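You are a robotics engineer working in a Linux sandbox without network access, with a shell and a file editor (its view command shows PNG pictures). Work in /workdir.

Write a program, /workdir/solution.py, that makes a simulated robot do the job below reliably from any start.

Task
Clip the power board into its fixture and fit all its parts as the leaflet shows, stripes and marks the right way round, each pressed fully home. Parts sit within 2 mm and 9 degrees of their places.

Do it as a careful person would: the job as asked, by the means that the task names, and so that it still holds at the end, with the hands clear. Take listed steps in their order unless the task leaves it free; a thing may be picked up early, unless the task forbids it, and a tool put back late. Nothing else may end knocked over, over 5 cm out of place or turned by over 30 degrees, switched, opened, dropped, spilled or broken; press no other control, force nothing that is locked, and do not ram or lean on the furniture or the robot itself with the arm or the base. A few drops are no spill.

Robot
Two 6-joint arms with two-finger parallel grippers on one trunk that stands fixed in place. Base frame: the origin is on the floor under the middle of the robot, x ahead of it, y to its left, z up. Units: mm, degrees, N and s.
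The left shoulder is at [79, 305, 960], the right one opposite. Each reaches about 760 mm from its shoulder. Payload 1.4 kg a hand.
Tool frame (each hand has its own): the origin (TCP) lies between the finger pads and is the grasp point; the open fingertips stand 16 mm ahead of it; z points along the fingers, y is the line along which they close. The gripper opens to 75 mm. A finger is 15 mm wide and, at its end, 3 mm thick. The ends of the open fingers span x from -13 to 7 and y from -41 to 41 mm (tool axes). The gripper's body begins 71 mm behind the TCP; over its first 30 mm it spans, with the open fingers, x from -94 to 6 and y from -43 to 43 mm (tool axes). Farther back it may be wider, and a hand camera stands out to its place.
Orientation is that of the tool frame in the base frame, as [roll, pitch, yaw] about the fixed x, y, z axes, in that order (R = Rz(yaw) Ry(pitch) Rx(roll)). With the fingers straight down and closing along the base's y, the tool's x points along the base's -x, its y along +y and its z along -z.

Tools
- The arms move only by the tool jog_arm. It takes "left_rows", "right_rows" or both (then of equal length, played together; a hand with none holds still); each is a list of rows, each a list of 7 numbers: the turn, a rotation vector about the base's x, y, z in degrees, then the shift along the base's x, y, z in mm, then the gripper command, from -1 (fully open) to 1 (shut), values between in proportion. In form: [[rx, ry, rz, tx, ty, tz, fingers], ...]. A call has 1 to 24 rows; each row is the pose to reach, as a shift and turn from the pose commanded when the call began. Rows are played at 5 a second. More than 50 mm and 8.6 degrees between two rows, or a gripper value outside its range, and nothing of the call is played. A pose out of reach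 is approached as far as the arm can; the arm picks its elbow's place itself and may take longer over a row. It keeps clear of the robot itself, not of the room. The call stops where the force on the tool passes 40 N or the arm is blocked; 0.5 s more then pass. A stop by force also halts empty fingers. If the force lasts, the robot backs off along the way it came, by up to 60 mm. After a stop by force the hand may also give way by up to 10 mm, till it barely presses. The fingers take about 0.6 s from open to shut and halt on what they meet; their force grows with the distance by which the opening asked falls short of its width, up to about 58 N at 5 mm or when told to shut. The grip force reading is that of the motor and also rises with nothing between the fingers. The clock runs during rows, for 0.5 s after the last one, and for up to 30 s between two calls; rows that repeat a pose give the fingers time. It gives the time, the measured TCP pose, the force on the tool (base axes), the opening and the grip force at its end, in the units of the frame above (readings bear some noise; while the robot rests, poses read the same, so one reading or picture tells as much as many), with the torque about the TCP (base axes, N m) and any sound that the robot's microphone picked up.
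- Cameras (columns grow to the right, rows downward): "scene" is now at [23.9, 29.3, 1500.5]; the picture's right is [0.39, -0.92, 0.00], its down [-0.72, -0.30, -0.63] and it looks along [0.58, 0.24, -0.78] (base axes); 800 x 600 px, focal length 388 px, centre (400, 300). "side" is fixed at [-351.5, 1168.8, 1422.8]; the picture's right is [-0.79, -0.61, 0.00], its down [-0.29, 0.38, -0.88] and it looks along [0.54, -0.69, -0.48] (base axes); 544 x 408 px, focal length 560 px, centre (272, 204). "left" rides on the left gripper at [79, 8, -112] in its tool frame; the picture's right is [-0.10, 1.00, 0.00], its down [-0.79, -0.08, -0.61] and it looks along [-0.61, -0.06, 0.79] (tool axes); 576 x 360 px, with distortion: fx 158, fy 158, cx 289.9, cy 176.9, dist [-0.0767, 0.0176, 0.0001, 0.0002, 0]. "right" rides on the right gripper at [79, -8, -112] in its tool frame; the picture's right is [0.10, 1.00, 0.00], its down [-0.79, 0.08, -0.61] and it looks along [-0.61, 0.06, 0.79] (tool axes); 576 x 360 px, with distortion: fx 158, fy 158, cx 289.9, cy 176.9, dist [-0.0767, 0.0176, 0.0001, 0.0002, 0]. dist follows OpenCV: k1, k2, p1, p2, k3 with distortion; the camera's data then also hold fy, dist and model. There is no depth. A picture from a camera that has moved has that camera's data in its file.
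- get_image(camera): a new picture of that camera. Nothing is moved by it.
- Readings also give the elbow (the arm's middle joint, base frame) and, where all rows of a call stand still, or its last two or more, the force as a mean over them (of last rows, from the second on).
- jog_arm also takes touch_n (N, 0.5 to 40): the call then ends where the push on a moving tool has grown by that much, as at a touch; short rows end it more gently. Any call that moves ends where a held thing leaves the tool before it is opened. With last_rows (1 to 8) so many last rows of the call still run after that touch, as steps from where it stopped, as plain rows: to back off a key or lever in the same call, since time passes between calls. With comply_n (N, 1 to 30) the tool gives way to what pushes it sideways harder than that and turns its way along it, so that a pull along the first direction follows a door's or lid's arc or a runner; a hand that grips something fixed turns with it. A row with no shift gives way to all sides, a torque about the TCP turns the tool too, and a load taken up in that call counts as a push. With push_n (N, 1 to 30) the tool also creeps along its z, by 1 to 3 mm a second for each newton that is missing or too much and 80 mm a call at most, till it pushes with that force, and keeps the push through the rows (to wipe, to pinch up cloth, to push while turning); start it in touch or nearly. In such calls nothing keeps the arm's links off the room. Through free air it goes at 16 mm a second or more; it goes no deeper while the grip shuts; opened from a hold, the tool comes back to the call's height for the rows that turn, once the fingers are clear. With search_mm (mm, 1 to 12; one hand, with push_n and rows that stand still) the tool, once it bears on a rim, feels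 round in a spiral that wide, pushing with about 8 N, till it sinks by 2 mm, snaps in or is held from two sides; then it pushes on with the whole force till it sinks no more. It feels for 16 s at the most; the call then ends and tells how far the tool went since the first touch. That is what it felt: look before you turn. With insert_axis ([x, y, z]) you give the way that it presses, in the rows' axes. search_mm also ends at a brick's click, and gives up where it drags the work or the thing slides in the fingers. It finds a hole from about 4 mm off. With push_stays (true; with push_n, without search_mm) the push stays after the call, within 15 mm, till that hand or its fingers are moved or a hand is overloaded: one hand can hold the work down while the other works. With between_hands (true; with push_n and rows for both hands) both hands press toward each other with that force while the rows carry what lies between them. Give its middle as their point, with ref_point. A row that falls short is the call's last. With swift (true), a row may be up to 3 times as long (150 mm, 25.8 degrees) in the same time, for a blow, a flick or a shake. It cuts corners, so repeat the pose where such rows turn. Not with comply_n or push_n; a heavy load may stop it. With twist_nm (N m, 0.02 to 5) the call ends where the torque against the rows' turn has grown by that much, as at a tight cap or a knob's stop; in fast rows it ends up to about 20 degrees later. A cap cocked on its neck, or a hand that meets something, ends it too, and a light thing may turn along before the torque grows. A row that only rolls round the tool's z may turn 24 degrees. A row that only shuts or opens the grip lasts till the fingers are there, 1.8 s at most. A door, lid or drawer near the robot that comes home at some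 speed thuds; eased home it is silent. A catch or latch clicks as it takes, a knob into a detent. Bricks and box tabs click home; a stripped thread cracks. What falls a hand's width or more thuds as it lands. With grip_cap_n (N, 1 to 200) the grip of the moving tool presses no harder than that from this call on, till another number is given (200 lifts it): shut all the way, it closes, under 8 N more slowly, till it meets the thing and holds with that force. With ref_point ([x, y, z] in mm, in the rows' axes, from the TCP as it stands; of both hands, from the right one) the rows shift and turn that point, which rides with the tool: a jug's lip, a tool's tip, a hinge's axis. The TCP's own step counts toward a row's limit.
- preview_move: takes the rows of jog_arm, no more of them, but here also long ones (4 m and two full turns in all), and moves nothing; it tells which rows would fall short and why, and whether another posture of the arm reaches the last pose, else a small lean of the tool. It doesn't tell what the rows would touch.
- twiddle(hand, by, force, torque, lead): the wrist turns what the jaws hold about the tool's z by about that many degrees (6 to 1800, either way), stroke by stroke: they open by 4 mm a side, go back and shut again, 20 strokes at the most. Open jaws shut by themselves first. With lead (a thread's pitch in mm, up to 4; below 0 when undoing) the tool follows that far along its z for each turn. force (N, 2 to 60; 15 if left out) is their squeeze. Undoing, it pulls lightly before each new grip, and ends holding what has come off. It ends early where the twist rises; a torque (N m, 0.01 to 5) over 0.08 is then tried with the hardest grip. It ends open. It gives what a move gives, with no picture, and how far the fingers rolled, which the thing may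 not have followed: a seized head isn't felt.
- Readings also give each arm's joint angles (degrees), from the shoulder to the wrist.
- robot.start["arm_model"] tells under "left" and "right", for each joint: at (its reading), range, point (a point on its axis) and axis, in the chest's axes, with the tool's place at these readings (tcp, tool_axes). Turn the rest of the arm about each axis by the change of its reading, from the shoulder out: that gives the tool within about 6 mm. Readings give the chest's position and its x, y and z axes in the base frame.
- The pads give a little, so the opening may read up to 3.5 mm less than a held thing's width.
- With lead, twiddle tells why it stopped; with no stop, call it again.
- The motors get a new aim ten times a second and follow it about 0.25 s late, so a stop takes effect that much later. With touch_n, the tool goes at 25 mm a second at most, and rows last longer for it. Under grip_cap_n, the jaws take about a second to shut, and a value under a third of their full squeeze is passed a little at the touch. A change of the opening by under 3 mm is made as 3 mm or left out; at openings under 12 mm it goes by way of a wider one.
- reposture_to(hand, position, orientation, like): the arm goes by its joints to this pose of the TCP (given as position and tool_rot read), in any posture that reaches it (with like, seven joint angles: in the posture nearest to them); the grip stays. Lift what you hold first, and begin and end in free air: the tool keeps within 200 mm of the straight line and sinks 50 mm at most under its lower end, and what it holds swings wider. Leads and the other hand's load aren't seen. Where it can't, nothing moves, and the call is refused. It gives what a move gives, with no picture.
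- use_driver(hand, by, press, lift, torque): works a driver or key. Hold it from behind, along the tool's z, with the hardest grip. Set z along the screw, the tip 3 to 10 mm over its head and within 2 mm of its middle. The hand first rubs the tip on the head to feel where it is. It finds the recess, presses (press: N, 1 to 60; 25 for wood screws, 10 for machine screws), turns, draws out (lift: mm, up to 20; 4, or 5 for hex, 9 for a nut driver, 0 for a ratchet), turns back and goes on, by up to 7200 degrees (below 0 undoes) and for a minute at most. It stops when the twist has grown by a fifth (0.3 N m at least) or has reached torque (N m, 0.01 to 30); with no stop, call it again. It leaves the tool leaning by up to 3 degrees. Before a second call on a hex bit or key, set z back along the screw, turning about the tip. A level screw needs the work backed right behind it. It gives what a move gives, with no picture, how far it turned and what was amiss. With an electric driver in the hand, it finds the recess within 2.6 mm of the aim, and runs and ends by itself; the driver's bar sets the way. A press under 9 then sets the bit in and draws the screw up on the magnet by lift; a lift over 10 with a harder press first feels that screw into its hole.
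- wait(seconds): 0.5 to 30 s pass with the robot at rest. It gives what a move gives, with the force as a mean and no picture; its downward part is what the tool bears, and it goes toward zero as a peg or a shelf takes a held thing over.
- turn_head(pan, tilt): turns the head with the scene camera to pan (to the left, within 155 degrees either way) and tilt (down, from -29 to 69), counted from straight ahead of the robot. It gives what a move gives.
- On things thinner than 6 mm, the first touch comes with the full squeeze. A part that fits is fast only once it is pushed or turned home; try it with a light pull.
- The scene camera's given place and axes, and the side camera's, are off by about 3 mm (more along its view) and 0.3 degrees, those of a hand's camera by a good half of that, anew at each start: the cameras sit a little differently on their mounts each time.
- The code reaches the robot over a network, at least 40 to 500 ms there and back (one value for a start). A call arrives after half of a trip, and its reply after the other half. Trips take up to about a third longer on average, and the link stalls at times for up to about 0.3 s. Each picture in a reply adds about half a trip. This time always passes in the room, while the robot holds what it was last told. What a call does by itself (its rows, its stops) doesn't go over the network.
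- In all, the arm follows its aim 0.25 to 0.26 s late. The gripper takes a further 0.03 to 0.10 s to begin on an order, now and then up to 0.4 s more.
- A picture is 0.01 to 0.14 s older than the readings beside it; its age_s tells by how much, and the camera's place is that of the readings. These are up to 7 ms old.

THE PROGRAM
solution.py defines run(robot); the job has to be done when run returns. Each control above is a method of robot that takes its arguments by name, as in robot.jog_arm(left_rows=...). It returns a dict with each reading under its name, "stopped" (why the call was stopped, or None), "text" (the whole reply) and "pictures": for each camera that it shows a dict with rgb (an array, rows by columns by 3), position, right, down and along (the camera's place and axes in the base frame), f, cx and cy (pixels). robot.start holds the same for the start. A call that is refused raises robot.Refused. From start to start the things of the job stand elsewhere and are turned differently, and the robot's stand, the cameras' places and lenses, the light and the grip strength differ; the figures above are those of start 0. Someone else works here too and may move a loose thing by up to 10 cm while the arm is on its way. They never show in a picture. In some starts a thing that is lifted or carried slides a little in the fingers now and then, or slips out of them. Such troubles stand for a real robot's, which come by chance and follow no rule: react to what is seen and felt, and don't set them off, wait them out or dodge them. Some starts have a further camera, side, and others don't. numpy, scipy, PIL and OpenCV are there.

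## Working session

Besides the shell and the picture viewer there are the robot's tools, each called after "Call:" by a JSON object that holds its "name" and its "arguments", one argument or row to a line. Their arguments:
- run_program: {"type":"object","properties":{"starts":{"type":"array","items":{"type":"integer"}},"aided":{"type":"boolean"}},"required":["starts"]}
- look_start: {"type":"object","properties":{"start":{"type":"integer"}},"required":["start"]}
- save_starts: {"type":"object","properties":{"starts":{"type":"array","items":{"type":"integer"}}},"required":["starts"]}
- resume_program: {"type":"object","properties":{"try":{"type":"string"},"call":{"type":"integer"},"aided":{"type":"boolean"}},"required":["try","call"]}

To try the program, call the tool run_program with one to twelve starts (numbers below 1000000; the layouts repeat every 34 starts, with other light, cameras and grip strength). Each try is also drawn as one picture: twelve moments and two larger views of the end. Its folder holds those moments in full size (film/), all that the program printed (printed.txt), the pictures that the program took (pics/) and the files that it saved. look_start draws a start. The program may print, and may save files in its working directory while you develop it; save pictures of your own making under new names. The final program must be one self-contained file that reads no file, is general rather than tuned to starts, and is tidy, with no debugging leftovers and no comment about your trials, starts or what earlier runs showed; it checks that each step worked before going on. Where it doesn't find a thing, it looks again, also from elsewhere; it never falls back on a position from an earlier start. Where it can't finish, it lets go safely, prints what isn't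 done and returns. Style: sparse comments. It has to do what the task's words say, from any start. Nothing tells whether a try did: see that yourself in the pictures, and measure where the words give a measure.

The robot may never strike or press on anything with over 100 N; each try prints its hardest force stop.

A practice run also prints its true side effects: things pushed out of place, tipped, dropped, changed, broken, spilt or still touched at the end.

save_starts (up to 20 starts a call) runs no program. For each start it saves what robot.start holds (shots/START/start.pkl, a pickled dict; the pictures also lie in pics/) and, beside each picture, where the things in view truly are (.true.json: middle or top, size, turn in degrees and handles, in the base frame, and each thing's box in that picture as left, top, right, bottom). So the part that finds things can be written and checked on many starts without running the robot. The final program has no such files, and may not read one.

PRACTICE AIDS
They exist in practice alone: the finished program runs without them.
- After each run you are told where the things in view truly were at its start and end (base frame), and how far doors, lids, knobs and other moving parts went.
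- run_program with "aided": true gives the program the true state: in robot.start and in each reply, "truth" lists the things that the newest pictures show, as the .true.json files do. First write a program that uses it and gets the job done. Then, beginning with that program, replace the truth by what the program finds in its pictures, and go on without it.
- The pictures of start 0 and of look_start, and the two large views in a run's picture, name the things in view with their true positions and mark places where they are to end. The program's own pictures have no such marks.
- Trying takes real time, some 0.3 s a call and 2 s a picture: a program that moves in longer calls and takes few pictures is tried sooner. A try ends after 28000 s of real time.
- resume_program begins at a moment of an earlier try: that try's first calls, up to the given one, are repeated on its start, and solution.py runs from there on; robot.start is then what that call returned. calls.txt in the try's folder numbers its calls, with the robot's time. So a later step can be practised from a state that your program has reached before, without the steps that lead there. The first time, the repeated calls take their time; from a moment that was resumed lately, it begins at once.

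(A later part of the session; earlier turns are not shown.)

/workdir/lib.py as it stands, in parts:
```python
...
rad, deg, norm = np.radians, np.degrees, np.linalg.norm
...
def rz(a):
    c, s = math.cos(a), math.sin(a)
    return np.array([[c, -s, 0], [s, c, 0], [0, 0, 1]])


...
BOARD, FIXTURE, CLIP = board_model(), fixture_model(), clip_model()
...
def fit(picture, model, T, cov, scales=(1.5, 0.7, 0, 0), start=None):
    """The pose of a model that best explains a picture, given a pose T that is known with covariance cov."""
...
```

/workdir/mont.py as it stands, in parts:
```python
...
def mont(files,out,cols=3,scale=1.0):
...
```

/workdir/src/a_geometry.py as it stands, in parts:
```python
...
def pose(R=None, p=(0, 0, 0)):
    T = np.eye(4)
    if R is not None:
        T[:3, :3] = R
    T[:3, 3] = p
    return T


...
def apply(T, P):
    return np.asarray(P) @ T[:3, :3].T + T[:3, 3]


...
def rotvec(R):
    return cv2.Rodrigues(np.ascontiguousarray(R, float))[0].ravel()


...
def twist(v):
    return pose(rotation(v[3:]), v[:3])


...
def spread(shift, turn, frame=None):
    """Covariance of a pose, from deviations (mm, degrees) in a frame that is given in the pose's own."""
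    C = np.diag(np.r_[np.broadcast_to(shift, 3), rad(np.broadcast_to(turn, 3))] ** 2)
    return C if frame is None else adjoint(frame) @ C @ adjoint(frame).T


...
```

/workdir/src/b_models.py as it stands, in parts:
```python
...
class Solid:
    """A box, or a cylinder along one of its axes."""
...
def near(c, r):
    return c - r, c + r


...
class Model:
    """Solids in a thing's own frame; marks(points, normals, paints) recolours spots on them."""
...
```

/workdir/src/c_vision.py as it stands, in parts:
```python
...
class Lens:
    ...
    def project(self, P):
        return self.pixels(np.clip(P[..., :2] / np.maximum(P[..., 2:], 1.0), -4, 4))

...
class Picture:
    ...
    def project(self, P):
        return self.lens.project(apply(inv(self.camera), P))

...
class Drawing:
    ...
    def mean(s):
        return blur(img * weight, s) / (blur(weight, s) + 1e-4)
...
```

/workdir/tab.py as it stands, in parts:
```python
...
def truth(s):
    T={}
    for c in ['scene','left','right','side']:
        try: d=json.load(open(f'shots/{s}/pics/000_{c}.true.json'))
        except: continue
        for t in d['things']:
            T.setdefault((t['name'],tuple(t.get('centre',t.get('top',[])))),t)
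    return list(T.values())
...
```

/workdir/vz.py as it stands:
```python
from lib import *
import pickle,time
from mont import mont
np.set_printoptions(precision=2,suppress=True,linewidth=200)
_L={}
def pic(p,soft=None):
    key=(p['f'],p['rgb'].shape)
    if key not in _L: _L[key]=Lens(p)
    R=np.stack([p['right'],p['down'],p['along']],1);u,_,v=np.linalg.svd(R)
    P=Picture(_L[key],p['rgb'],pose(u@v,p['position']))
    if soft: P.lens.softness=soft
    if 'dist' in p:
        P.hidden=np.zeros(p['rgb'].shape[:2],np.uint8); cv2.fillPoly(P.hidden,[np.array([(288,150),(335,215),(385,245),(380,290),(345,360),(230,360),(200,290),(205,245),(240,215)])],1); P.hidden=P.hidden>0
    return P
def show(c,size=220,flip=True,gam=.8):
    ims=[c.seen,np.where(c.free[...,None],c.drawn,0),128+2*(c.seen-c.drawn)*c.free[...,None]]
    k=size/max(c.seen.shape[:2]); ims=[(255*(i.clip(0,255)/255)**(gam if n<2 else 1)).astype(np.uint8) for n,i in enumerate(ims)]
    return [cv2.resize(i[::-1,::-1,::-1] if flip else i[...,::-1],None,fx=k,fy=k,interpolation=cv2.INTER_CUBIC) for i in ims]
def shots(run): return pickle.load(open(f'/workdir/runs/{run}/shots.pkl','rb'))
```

View /workdir/v/a.png

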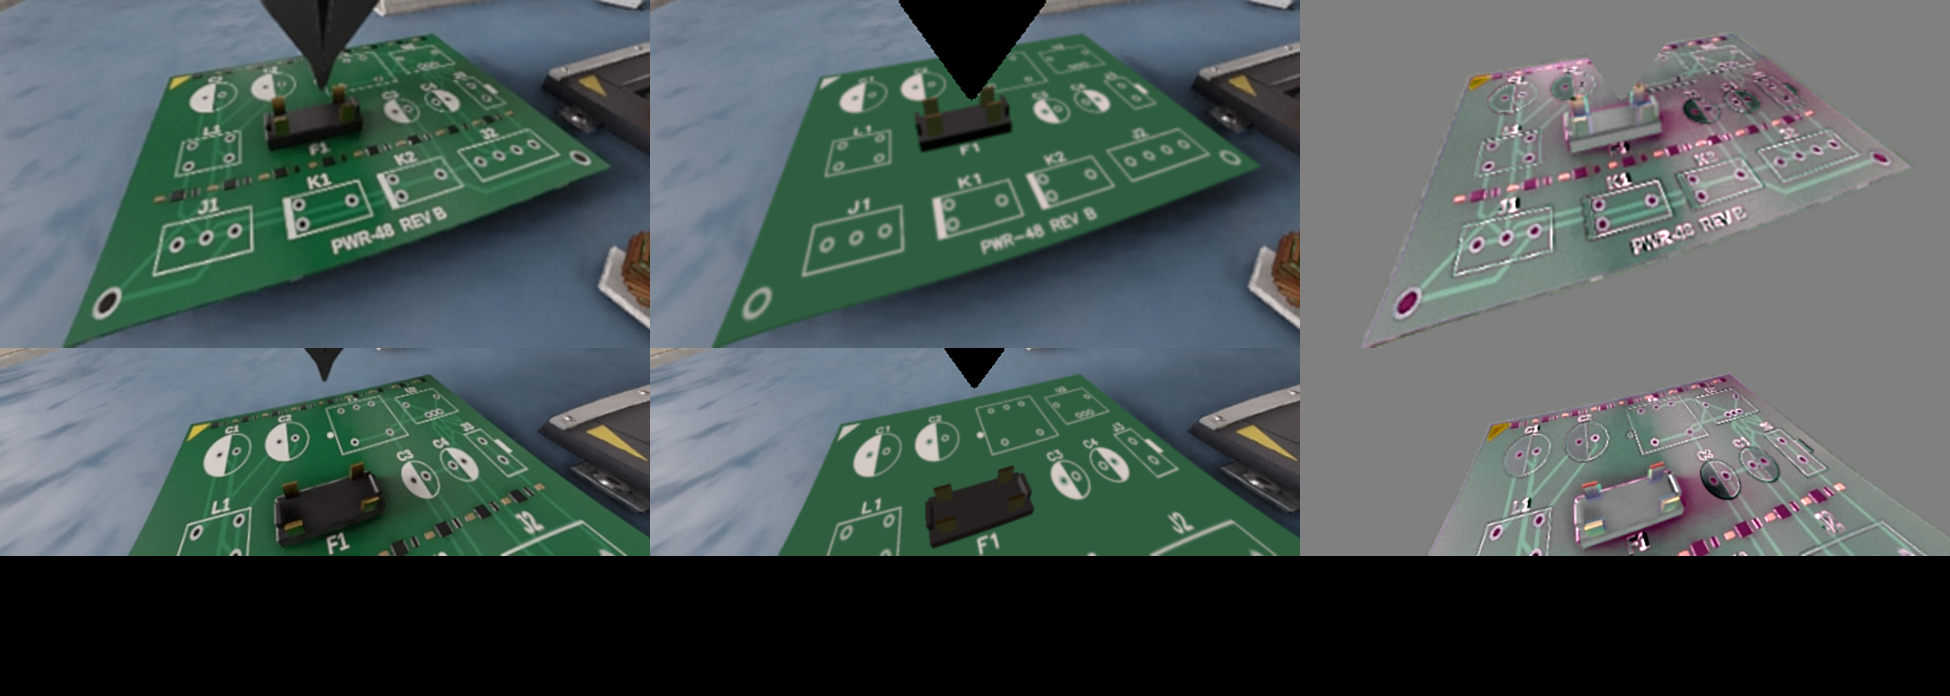

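View /workdir/start0/pics/000_scene.png

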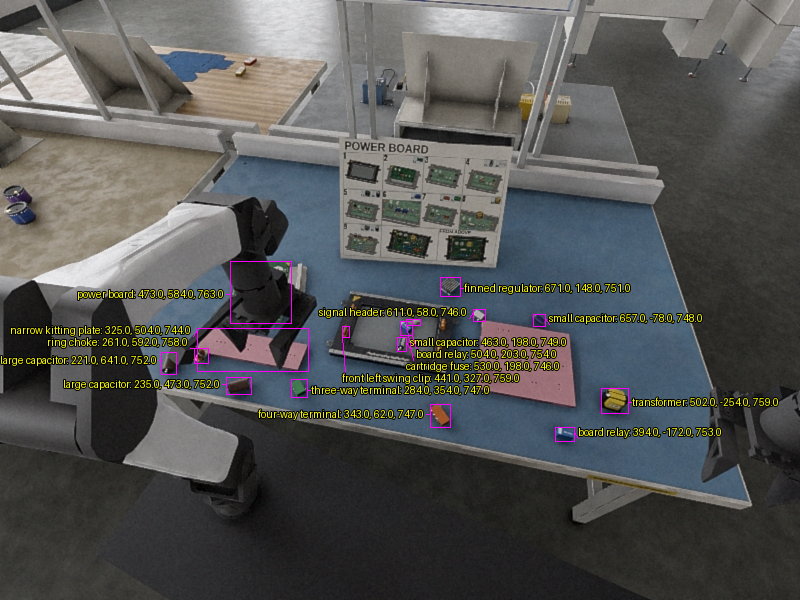

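```bash
cd /workdir && cat crop.py kin.py mont.py tab.py solution.py; cat shots/3/pics/000_scene.true.json | head -c 5000; ls shots/3/pics
```

```text
import pickle,sys,numpy as np,cv2
def K(p): return np.array([[p['f'],0,p['cx']],[0,p['f'],p['cy']],[0,0,1]])
def proj(p,X):
    X=np.asarray(X,float).reshape(-1,3)-p['position']; C=np.stack([X@p['right'],X@p['down'],X@p['along']],1)
    return cv2.projectPoints(C,np.zeros(3),np.zeros(3),K(p),np.array(p.get('dist',[0]*5),float))[0].reshape(-1,2)
def look(p,c,half=40,n=300):
    d=np.array(c)-p['position']; L=np.linalg.norm(d); d/=L
    r=np.cross(d,[0,0,1.]); r/=np.linalg.norm(r); u=np.cross(d,r)
    g=np.linspace(-half,half,n); X=np.array(c)+g[None,:,None]*r+g[:,None,None]*u
    m=proj(p,X).reshape(n,n,2).astype(np.float32)
    return cv2.remap(p['rgb'][...,::-1],m[...,0],m[...,1],cv2.INTER_CUBIC)
import numpy as np, math
from scipy.spatial.transform import Rotation as Rot
def rx(a): c,s=math.cos(a),math.sin(a); return np.array([[1,0,0],[0,c,-s],[0,s,c]])
def ry(a): c,s=math.cos(a),math.sin(a); return np.array([[c,0,s],[0,1,0],[-s,0,c]])
def rz(a): c,s=math.cos(a),math.sin(a); return np.array([[c,-s,0],[s,c,0],[0,0,1]])
def RR(rpy): return Rot.from_euler('xyz',rpy,degrees=True).as_matrix()
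def fk(hand,j,P=(20,264,245,60,74,166.3,44)):
    s=1 if hand=='left' else -1
    q=np.radians([j[0],j[1],j[3],j[4],j[5]-90,j[6]])
    R=rz(-s*q[0]); p=np.array([60,s*300,960.])+R@[P[0],0,0]
    R=R@ry(q[1]); p=p+R@[0,0,P[1]]
    R=R@ry(q[2]); p=p+R@[-P[3],0,P[2]]
    R=R@ry(q[3]); p=p+R@[0,0,P[4]]
    R=R@rx(-s*q[4])@rz(-s*q[5])
    return p+R@[P[6],0,P[5]],R
LIM=np.radians([[-148,173],[-88,118],[2,175],[-88,88],[-88,88],[-118,118]])
SIDE={'left':1,'right':-1}
FORE,BEND=math.hypot(245,60),math.atan2(60,245)
def jq(j): return np.radians([j[0],j[1],j[3],j[4],j[5]-90,j[6]])
def T_(R=np.eye(3),p=(0,0,0)):
    T=np.eye(4);T[:3,:3]=R;T[:3,3]=p;return T
def fkq(hand,q):
    s=SIDE[hand]
    R=rz(-s*q[0]); p=np.array([60,s*300,960.])+R@[20,0,0]
    R=R@ry(q[1]); p=p+R@[0,0,264]
    R=R@ry(q[2]); p=p+R@[-60,0,245]
    R=R@ry(q[3]); p=p+R@[0,0,74]
    R=R@rx(-s*q[4])@rz(-s*q[5])
    return T_(R,p+R@[44,0,166.3])
def ik(hand,T):
    s=SIDE[hand];R=T[:3,:3]
    w=T[:3,3]-R@[44,0,166.3]-[60,s*300,960]
    az=math.atan2(w[1],w[0]); M=rz(-az)@R
    phi=math.atan2(M[0,2],M[2,2])%(2*math.pi); a=math.asin(max(-1,min(1,-M[1,2]))); b=math.atan2(M[1,0],M[1,1])
    r=math.hypot(w[0],w[1])-20-74*math.sin(phi); z=w[2]-74*math.cos(phi)
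    c=(r*r+z*z-264**2-FORE**2)/(2*264*FORE)
    if abs(c)>1: return None
    e=math.acos(c); q1=math.atan2(r,z)-math.atan2(FORE*math.sin(e),264+FORE*c)
    return np.array([-s*az,q1,e+BEND,phi-q1-e-BEND,-s*a,-s*b])
def margin(q):
    if q is None: return -99
    return np.degrees(min((q-LIM[:,0]).min(),(LIM[:,1]-q).min(),q[2]-BEND-math.radians(15)))
def tool(yaw=0,lean=0,roll=0):
    "yaw: heading away from the camera side; lean: fingers tipped that way"
    return rz(math.radians(yaw))@rx(math.radians(roll))@ry(math.radians(180-lean))
import sys,cv2,numpy as np
def mont(files,out,cols=3,scale=1.0):
    ims=[cv2.imread(f) if isinstance(f,str) else f for f in files]
    ims=[cv2.resize(i,None,fx=scale,fy=scale,interpolation=cv2.INTER_AREA if scale<1 else cv2.INTER_CUBIC) for i in ims]
    h=max(i.shape[0] for i in ims);w=max(i.shape[1] for i in ims)
    rows=(len(ims)+cols-1)//cols
    M=np.zeros((rows*h,cols*w,3),np.uint8)
    for k,i in enumerate(ims):
        M[k//cols*h:k//cols*h+i.shape[0],k%cols*w:k%cols*w+i.shape[1]]=i
    cv2.imwrite(out,M)
if __name__=='__main__':
    mont(sys.argv[4:],sys.argv[1],int(sys.argv[2]),float(sys.argv[3]))
import json,glob,sys,pickle
def truth(s):
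    T={}
    for c in ['scene','left','right','side']:
        try: d=json.load(open(f'shots/{s}/pics/000_{c}.true.json'))
        except: continue
        for t in d['things']:
            T.setdefault((t['name'],tuple(t.get('centre',t.get('top',[])))),t)
    return list(T.values())
if __name__=='__main__':
  for s in map(int,sys.argv[1:]):
    d=pickle.load(open(f'shots/{s}/start.pkl','rb'))
    print('==',s,list(d['pictures']),d['chest position'],d['head pan, tilt'],d['pictures']['scene']['f'],d['pictures']['scene']['rgb'].shape,d['pictures']['scene']['position'], d['pictures']['left']['f'],d['pictures']['left']['rgb'].shape)
    for t in sorted(truth(s),key=lambda t:t['name']):
        print('  ',t['name'],{k:v for k,v in t.items() if k not in('name','box')})
import sys; sys.path.insert(0,'/workdir')
from dev import *
def run(robot):
    b=Bot(robot)
    for h in SIDE: b.g[h]=1; b.joint(h,T_(tool(),[250,560*SIDE[h],1000]))
    F=T_(rz(math.radians(11.3-90)),[440,106,752])
    h='left'
    b.joint(h,T_(tool(0,25),[450,250,920]))
    for y,xs in ((-115,(-130,-60,20,100)),(-55,(100,20,-60,-130)),(5,(-130,-60,20,80))):
        for x in xs:
            T=camtool(h,(F@[x,y,95,1])[:3],0,25)
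            if margin(ik(h,T))>2: b.joint(h,T,hold=1); b.shot(h,'fix')
    for x,y,yaw in ((-150,-30,-80),(-150,30,-80),(-110,-75,-20),(-60,-60,40),(-60,0,-60)):
        T=camtool(h,(F@[x,y,62,1])[:3],yaw,40)
        if margin(ik(h,T))>2: b.joint(h,T,hold=1); b.shot(h,'fix')
    for p in ([570,70,812],[585,110,812],[560,110,850]):
        T=camtool(h,p,-35,45)
        if margin(ik(h,T))>2: b.joint(h,T,hold=1); b.shot(h,'reg')
    for p,yaw in (([690,260,880],0),([690,180,880],0),([690,120,880],-10),([700,200,960],0),([700,300,960],0)):
        T=T_(tool(yaw,50),p)
        if margin(ik(h,T))>2: b.joint(h,T,hold=1); b.shot(h,'leaf')
    b.joint(h,T_(tool(-90,45),[400,60,900]))
    b.joint('right',T_(tool(90,45),[400,-120,900]))
    for d in (60,40,20,10,0,-10):
        print(d,robot.preview_move(right_rows=rowsfor(b.cmd['right'],[T_(tool(90,45),[400,60-d,900])],1))['text'][:200])
    for g in (1,0,-1):
        b.g[h]=g
        for yaw,lean in ((0,0),(-90,0),(-45,0)):
            b.joint(h,T_(tool(yaw,lean),[400,10,880]),hold=3); b.shot('right',('grip',g,yaw))
    t=b.last['t']
    r=b.last=robot.reposture_to(hand=h,position=b.last['left_position'],orientation=b.last['left_tool_rot']); print(r['t']-t,r['text'][-300:])
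    b.save()
{"time_s": 0.0, "things": [{"name": "power board", "centre": [589.0, 427.0, 765.0], "size": [200.0, 130.0, 21.0], "yaw": 32.0, "tilt": 10, "foot_top_z": [740.0, 789.0], "box": [281, 191, 337, 246]}, {"name": "signal header", "centre": [287.0, -270.0, 746.0], "size": [14.0, 24.0, 20.0], "yaw": 52.0, "tilt": 70, "foot_top_z": [736.0, 756.0], "box": [542, 372, 556, 385]}, {"name": "small capacitor", "centre": [435.0, -20.0, 749.0], "size": [16.0, 16.0, 30.0], "yaw": -1.0, "tilt": 90, "foot_top_z": [740.0, 759.0], "box": [445, 293, 457, 302]}, {"name": "small capacitor", "centre": [565.0, -189.0, 748.0], "size": [16.0, 16.0, 30.0], "yaw": -28.0, "tilt": 90, "foot_top_z": [740.0, 756.0]}, {"name": "board relay", "centre": [342.0, -17.0, 753.0], "size": [29.0, 13.0, 26.0], "yaw": -155.0, "tilt": 0, "foot_top_z": [740.0, 765.0], "box": [439, 322, 448, 337]}, {"name": "board relay", "centre": [296.0, 7.0, 753.0], "size": [29.0, 13.0, 26.0], "yaw": -69.0, "tilt": 0, "foot_top_z": [740.0, 765.0], "box": [423, 341, 437, 350]}, {"name": "ring choke", "centre": [362.0, 179.0, 756.0], "size": [26.0, 18.0, 33.0], "yaw": -123.0, "tilt": 0, "foot_top_z": [740.0, 773.0], "box": [361, 298, 373, 311]}, {"name": "transformer", "centre": [509.0, 22.0, 760.0], "size": [42.0, 35.0, 38.0], "yaw": -133.0, "tilt": 0, "foot_top_z": [741.0, 779.0], "box": [431, 258, 450, 279]}, {"name": "three-way terminal", "centre": [336.0, 513.0, 747.0], "size": [30.0, 14.0, 24.0], "yaw": 170.0, "tilt": 90, "foot_top_z": [740.0, 754.0], "box": [238, 278, 246, 290]}, {"name": "four-way terminal", "centre": [610.0, -257.0, 747.0], "size": [40.0, 14.0, 24.0], "yaw": 53.0, "tilt": 90, "foot_top_z": [740.0, 754.0], "box": [553, 259, 560, 270]}, {"name": "large capacitor", "centre": [553.0, 226.0, 752.0],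 "size": [25.0, 25.0, 46.0], "yaw": -32.0, "tilt": 90, "foot_top_z": [740.0, 765.0]}, {"name": "large capacitor", "centre": [320.0, 254.0, 752.0], "size": [25.0, 25.0, 46.0], "yaw": 11.0, "tilt": 90, "foot_top_z": [740.0, 765.0], "box": [324, 305, 343, 322]}, {"name": "finned regulator", "centre": [252.0, -155.0, 751.0], "size": [34.0, 23.0, 44.0], "yaw": -143.0, "tilt": 90, "foot_top_z": [740.0, 763.0], "box": [484, 370, 509, 393]}, {"name": "cartridge fuse", "centre": [311.0, 142.0, 745.0], "size": [38.0, 10.0, 10.0], "yaw": -15.0, "tilt": 0, "foot_top_z": [740.0, 750.0], "box": [370, 320, 382, 336]}, {"name": "front right swing clip", "centre": [433.0, -65.0, 759.0], "handles": [[433.0, -65.0, 762.0]], "moves": "turns", "axis": [0.0, 0.0, -1.0], "pivot": [437.0, -65.0, 752.0], "now": 0.0, "shut_open": [0.0, 90.0], "box": [466, 296, 472, 306]}, {"name": "back right swing clip", "centre": [496.0, -73.0, 759.0], "handles": [[496.0, -73.0, 762.0]], "moves": "turns", "axis": [0.0, 0.0, 1.0], "pivot": [492.0, -72.0, 752.0], "now": 0.0, "shut_open": [0.0, 90.0]}]}000_left.json
000_left.png
000_left.true.json
000_right.json
000_right.png
000_right.true.json
000_scene.json
000_scene.png
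000_scene.true.json
000_side.json
000_side.png
000_side.true.json
```

```bash
cd /workdir && rm -f v/*.png && cat > t4.py <<'E'
from vz import *
S=shots('007_start22')
ims=[]
for k in (0,1,5,6,9,10,12,13,14):
    p=S[k]; print(k,p['tag'],p['position'])
    i=(255*(p['rgb'][::-1,::-1,::-1]/255)**.7).astype(np.uint8)
    ims.append(i[60:])
mont(ims,'v/a.png',3,1.15)
E
OMP_NUM_THREADS=1 python t4.py
```

```text
0 fix [305.4 211.7 851.4]
1 fix [315.2 144.2 849.4]
5 fix [390.6  72.5 843.7]
6 fix [375.5 152.  842.8]
9 fix [433.6 166.  851.8]
10 fix [448.5  86.9 852.3]
12 fix [437.3 258.1 818.1]
13 fix [342.6 201.5 810.8]
14 fix [372.4 150.4 818.1]
```

View /workdir/v/a.png

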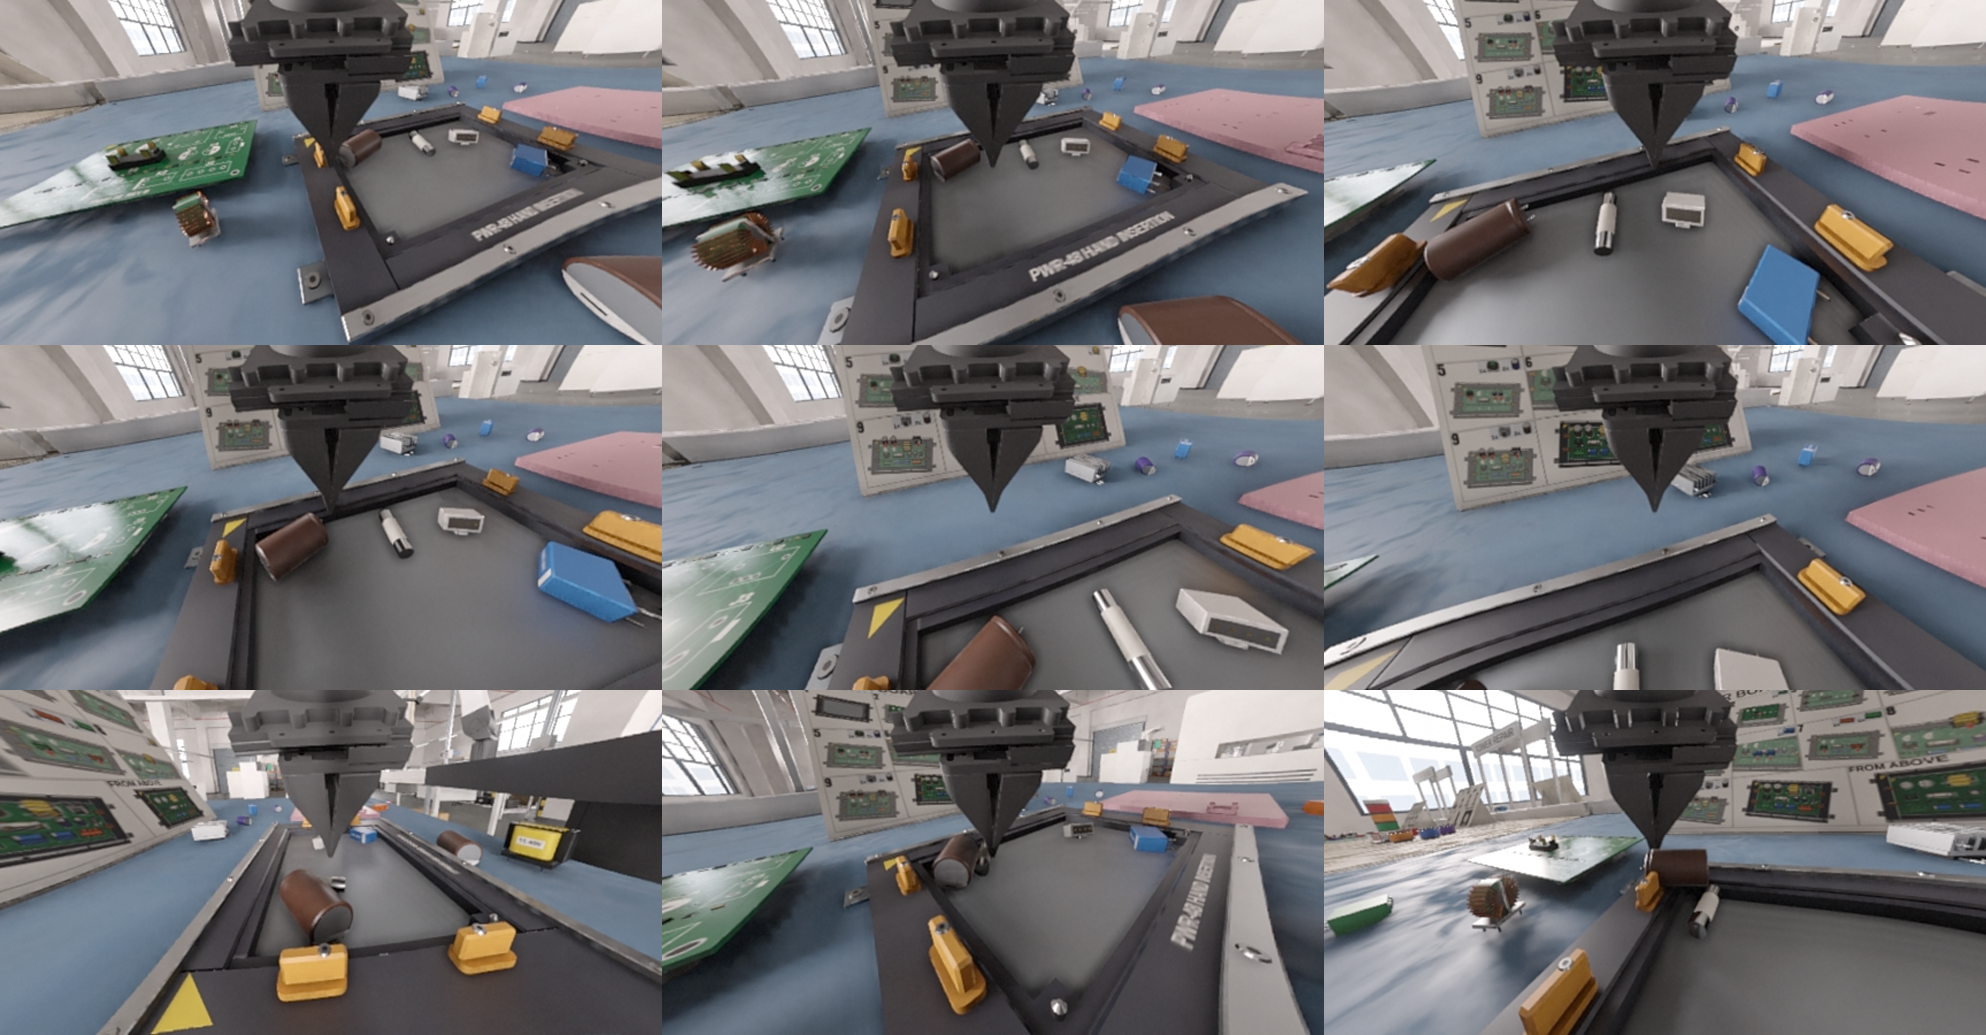

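```bash
cd /workdir && rm -f v/*.png && cat > t4.py <<'E'
from vz import *
S=shots('007_start22')
F=pose(rz(rad(11.3-90)),[440,106,752])
sol=list(FIXTURE.solids)
for sx in (-1,1):
  for sy in (-1,1):
    sol+=[Solid('amber',near(sx*109,5),(sy*21,sy*43),(.3,3)),Solid('amber',near(sx*109,2.5),(sy*22,sy*42),(3,13))]
M=Model(sol,FIXTURE.marks)
ims=[];Ts={}
for k in range(12):
    P=pic(S[k],.7); e=fit(P,M,F,spread(10,5),(6,6,4,4,2,2,1,0,0)); print(k,round(e.match,2),e.T[:3,3],deg(rotvec(e.T[:3,:3]@F[:3,:3].T)))
    Ts[k]=e.T
    if k in(1,6,9): ims+=show(e.last,650)
pickle.dump(Ts,open('v/fixT.pkl','wb'))
mont(ims,'v/a.png',3)
E
OMP_NUM_THREADS=1 python t4.py
```

```text
0 0.7 [441.38 116.49 756.16] [-3.26 -3.99 -0.44]
1 0.53 [443.88 100.65 752.72] [-3.62 -4.9  -0.35]
2 0.23 [440.3  102.98 750.9 ] [ 0.08 -1.43  0.94]
3 0.12 [429.5  123.72 779.56] [-4.03 18.06 -6.07]
4 0.74 [448.51 109.86 736.8 ] [-2.96 -3.45  1.17]
5 0.59 [441.45 118.49 747.63] [-5.46 -2.71 -2.76]
6 0.51 [443.79 109.72 745.51] [-3.96 -3.95 -1.6 ]
7 0.45 [443.87 100.91 758.18] [-2.91 -1.95 -0.43]
8 0.52 [448.58  98.04 732.97] [ -0.99 -13.49  -0.4 ]
9 0.73 [444.35 106.29 740.7 ] [-2.02 -5.3  -0.02]
10 0.21 [440.52  53.22 717.97] [ 30.62 -35.42  13.04]
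11 0.11 [439.28 103.15 754.02] [-3.39  0.3  -0.82]
```

View /workdir/v/a.png

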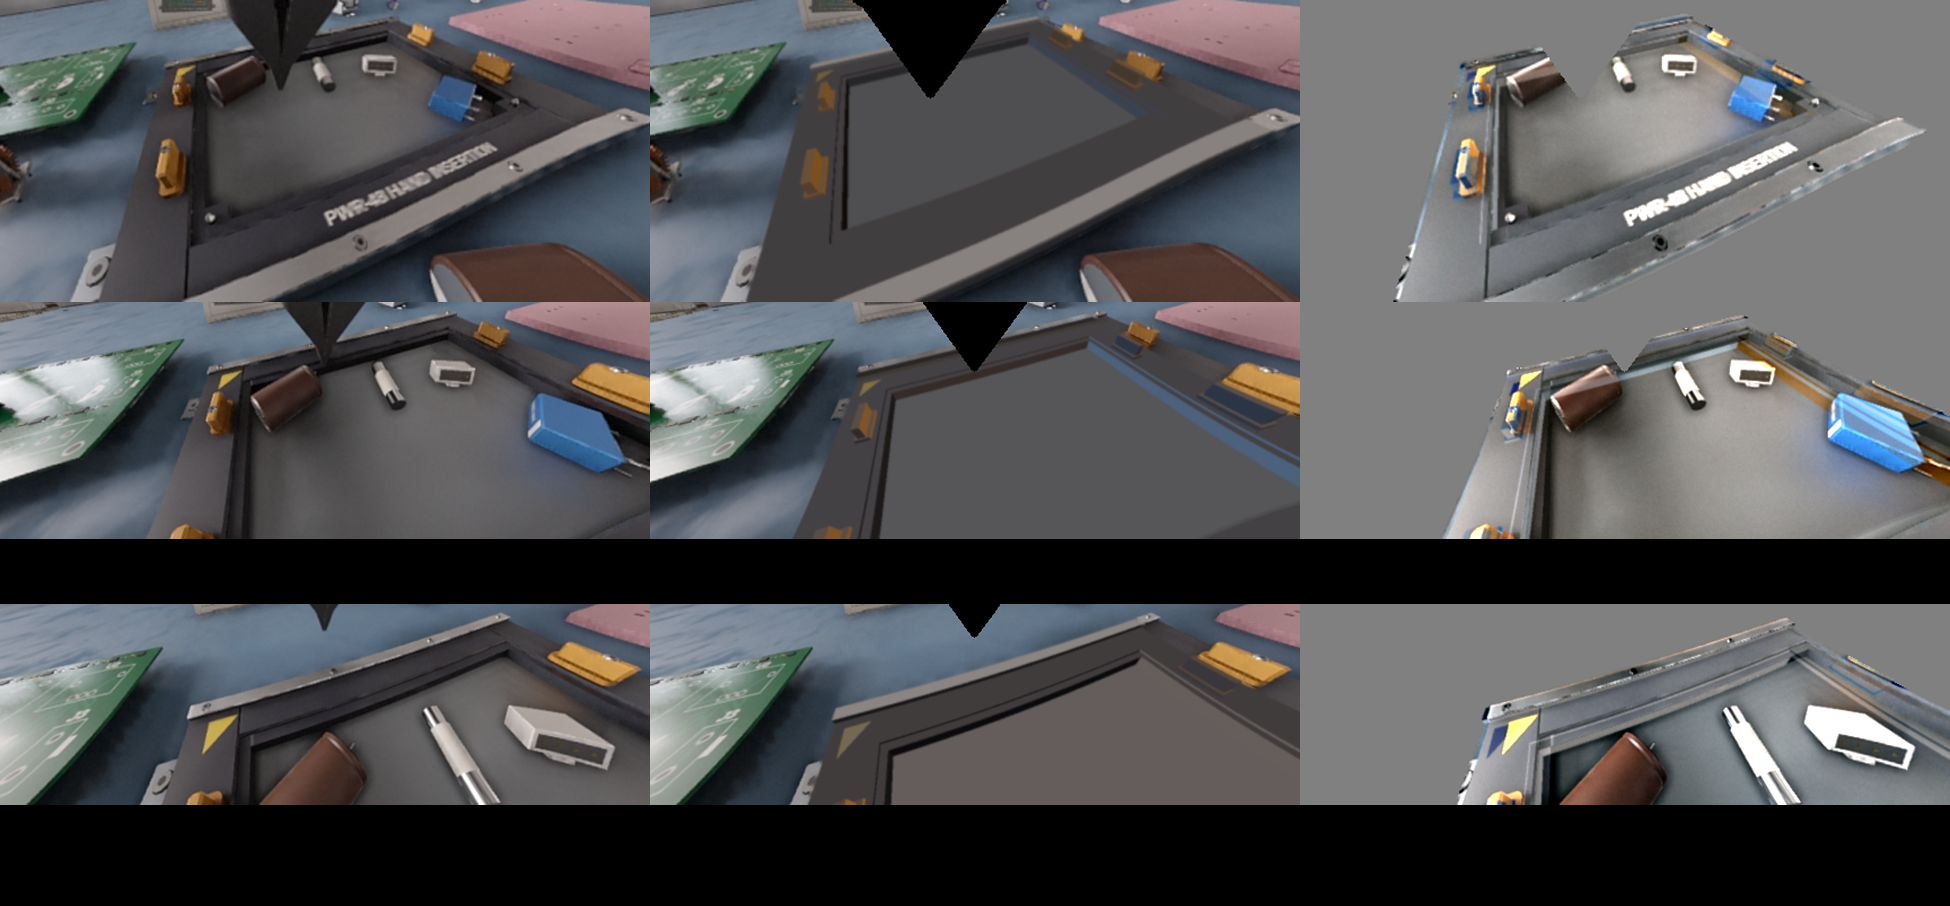

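```bash
cd /workdir && rm -f v/*.png && cat >> vz.py <<'E'
def big(p,box=None,k=3,gam=.6,grid=20):
    i=(255*(p['rgb'][::-1,::-1,::-1]/255)**gam).astype(np.uint8)
    u0,v0,u1,v1=box or (0,0,i.shape[1],i.shape[0])
    i=cv2.resize(i[v0:v1,u0:u1],None,fx=k,fy=k,interpolation=cv2.INTER_CUBIC)
    return i
E
cat > t5.py <<'E'
from vz import *
S=shots('007_start22')
mont([big(S[k],(176,140,576,360),4.5) for k in (0,1)],'v/a.png',1)
mont([big(S[k],(176,140,576,360),4.5) for k in (7,6)],'v/b.png',1)
E
OMP_NUM_THREADS=1 python t5.py
```

```text
(no output)
```

View /workdir/v/a.png

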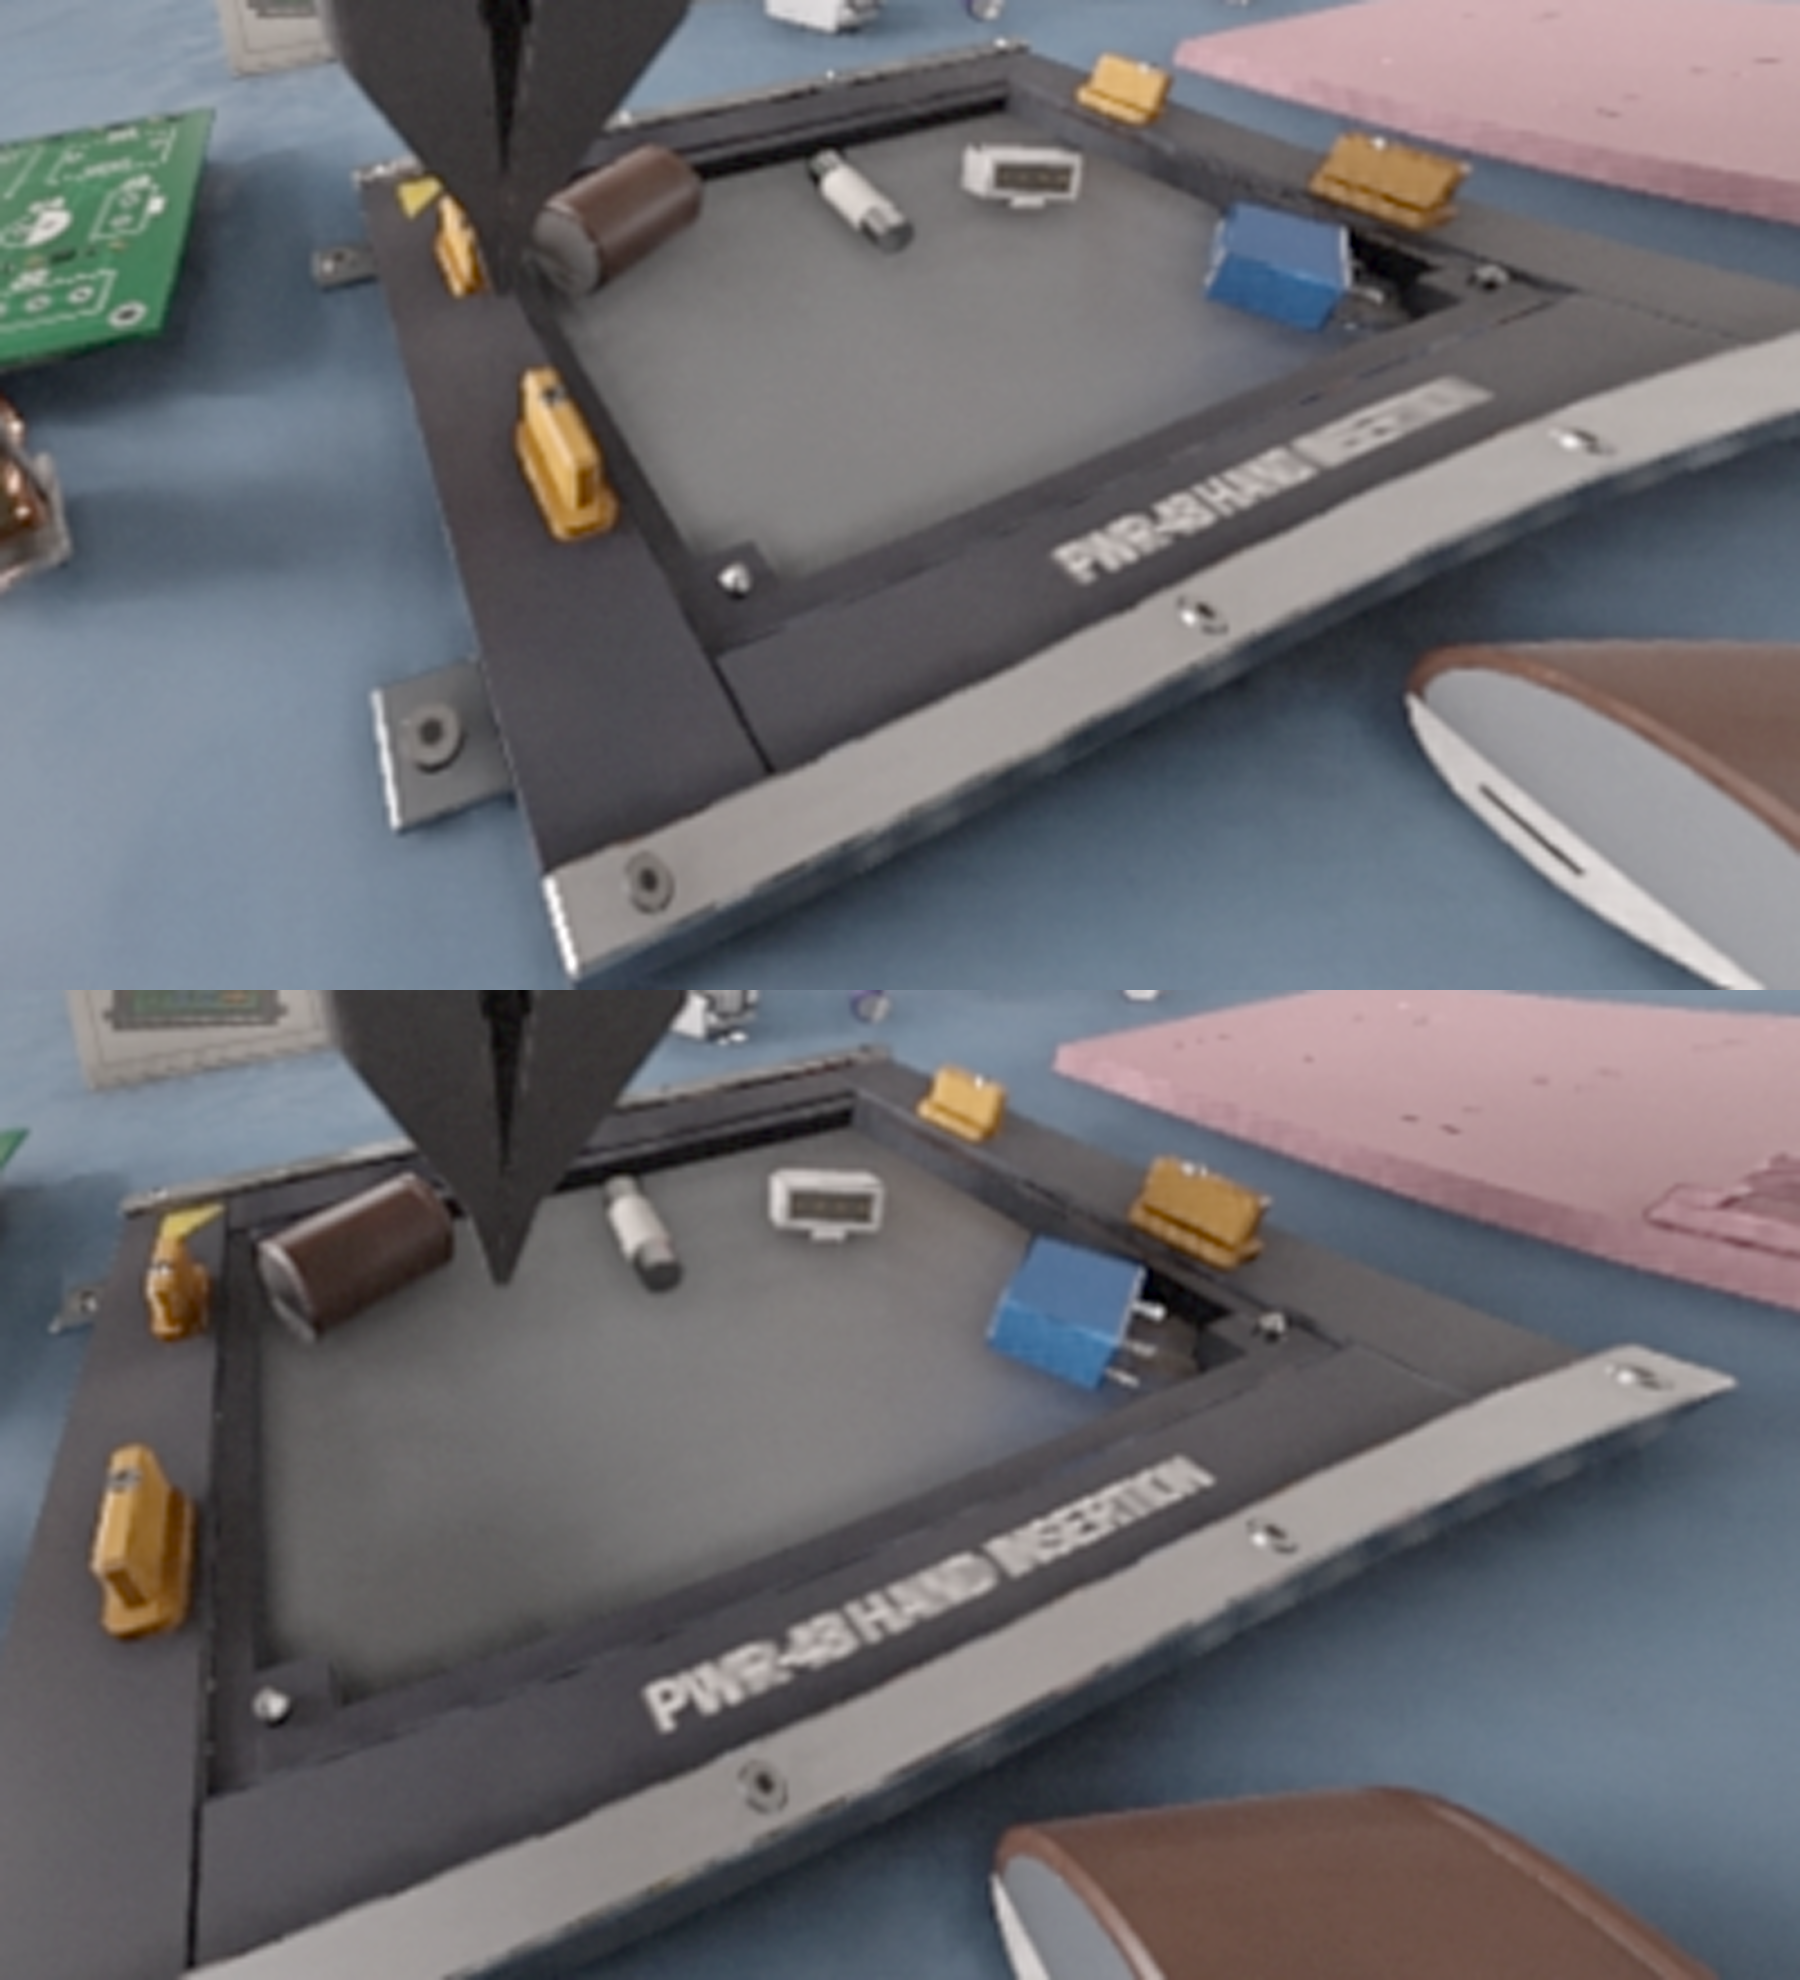

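```bash
cd /workdir && rm -f v/*.png && cat > t5.py <<'E'
from vz import *
from scipy.optimize import least_squares
from tab import truth
D=[]
for s in range(34):
    c={t['name']:np.array(t['pivot']) for t in truth(s) if 'pivot' in t}
    n=['front left swing clip','front right swing clip','back left swing clip','back right swing clip']
    for a,b,k in((0,1,0),(2,3,0),(0,2,1),(1,3,1)):
        if n[a] in c and n[b] in c: D.append((k,norm(c[n[a]]-c[n[b]])))
D=np.array(D); print([D[D[:,0]==k,1].mean() for k in(0,1)],[D[D[:,0]==k,1].std() for k in(0,1)])
S=shots('007_start22')
names=dict(cz=14,pz=1,rsx=115,rsx2=40,rsy=90,rz=4,ox=125,ri=85,ro=95,px=101,py=66,tx=135,ty=60,tz=-8,l0=-45,l1=45,lb=-80,lt=-72,t0=-120,t1=-104,ta=80,tb=64)
obs={0:[((551,394),'-109,-28,cz'),((1381,143),'109,-28,cz'),((1137,62),'109,28,cz'),((737,578),'-92,-58,pz'),((1488,276),'92,-58,pz'),((650,881),'-rsx,-rsy,rz+.5'),((1203,612),'-rsx2,-rsy,rz+.5'),((1582,440),'rsx2,-rsy,rz+.5'),((623,118),'-rsx2,rsy,rz+.5'),((830,76),'rsx2,rsy,rz+.5'),((1005,44),'rsx,rsy,rz+.5'),((545,874),'-ox,-ri,rz'),((573,975),'-ox,-ro,rz'),((718,658),'-px,-py,0'),((1565,288),'px,-py,0'),((1010,82),'px,py,0'),((433,735),'-tx,-ty,tz'),((335,262),'-tx,ty,tz'),((399,185),'t0,ta,0'),((440,179),'t1,ta,0'),((408,218),'t0,tb,0'),((1078,585),'l0,lb,0'),((1052,548),'l0,lt,0'),((1450,378),'l1,lt,0'),((1490,394),'l1,lb,0')],
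1:[((125,1476),'-109,-28,cz'),((163,1268),'-109,28,cz'),((1195,1168),'109,-28,cz'),((981,1081),'109,28,cz'),((272,1703),'-92,-58,pz'),((1270,1323),'92,-58,pz'),((765,1784),'-rsx2,-rsy,rz+.5'),((1272,1534),'rsx2,-rsy,rz+.5'),((1640,1376),'rsx,-rsy,rz+.5'),((1630,1346),'ox,-ri,rz'),((1738,1382),'ox,-ro,rz'),((158,1196),'-rsx,rsy,rz+.5'),((872,1053),'rsx,rsy,rz+.5'),((205,1797),'-px,-py,0'),((1338,1348),'px,-py,0'),((856,1092),'px,py,0'),((222,1232),'-px,py,0'),((165,1217),'t0,ta,0'),((222,1206),'t1,ta,0'),((660,1730),'l0,lb,0'),((645,1688),'l0,lt,0'),((1190,1456),'l1,lt,0'),((1213,1480),'l1,lb,0')]}
F=pose(rz(rad(11.3-90)),[440,106,752]);P={k:pic(S[k]) for k in obs}
def res(x):
    d=dict(zip(names,x[12:]));r=[]
    for k in obs:
        T=F@twist(x[6*k:6*k+6])
        for (u,v),e in obs[k]:
            uv=np.array([575-(176+(u+.5)/4.5-.5),359-(140+(v-990*k+.5)/4.5-.5)])
            r+=list(P[k].project(apply(T,np.array(eval(e,{},d),float)))-uv)
    return np.array(r)
o=least_squares(res,np.r_[np.zeros(12),list(names.values())],loss='soft_l1',f_scale=.5)
print({k:round(float(v),1) for k,v in zip(names,o.x[12:])},o.x[:12],np.abs(o.fun).mean(),np.abs(o.fun).max())
E
OMP_NUM_THREADS=1 python t5.py
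```

```text
[np.float64(218.09829356889594), np.float64(55.93119337267254)] [np.float64(0.48408918153049285), np.float64(0.293638031131965)]
{'cz': 16.7, 'pz': 1.6, 'rsx': 120.2, 'rsx2': 39.9, 'rsy': 86.1, 'rz': 5.0, 'ox': 130.2, 'ri': 82.2, 'ro': 90.0, 'px': 100.5, 'py': 65.5, 'tx': 139.1, 'ty': 60.0, 'tz': -6.9, 'l0': -46.5, 'l1': 50.1, 'lb': -75.8, 'lt': -71.3, 't0': -118.3, 't1': -104.1, 'ta': 82.1, 'tb': 63.4} [10.23 -0.99  8.52  0.04 -0.05 -0.   13.09 -2.87  5.99  0.03 -0.06 -0.  ] 0.44523278325915766 2.154489065695259
```

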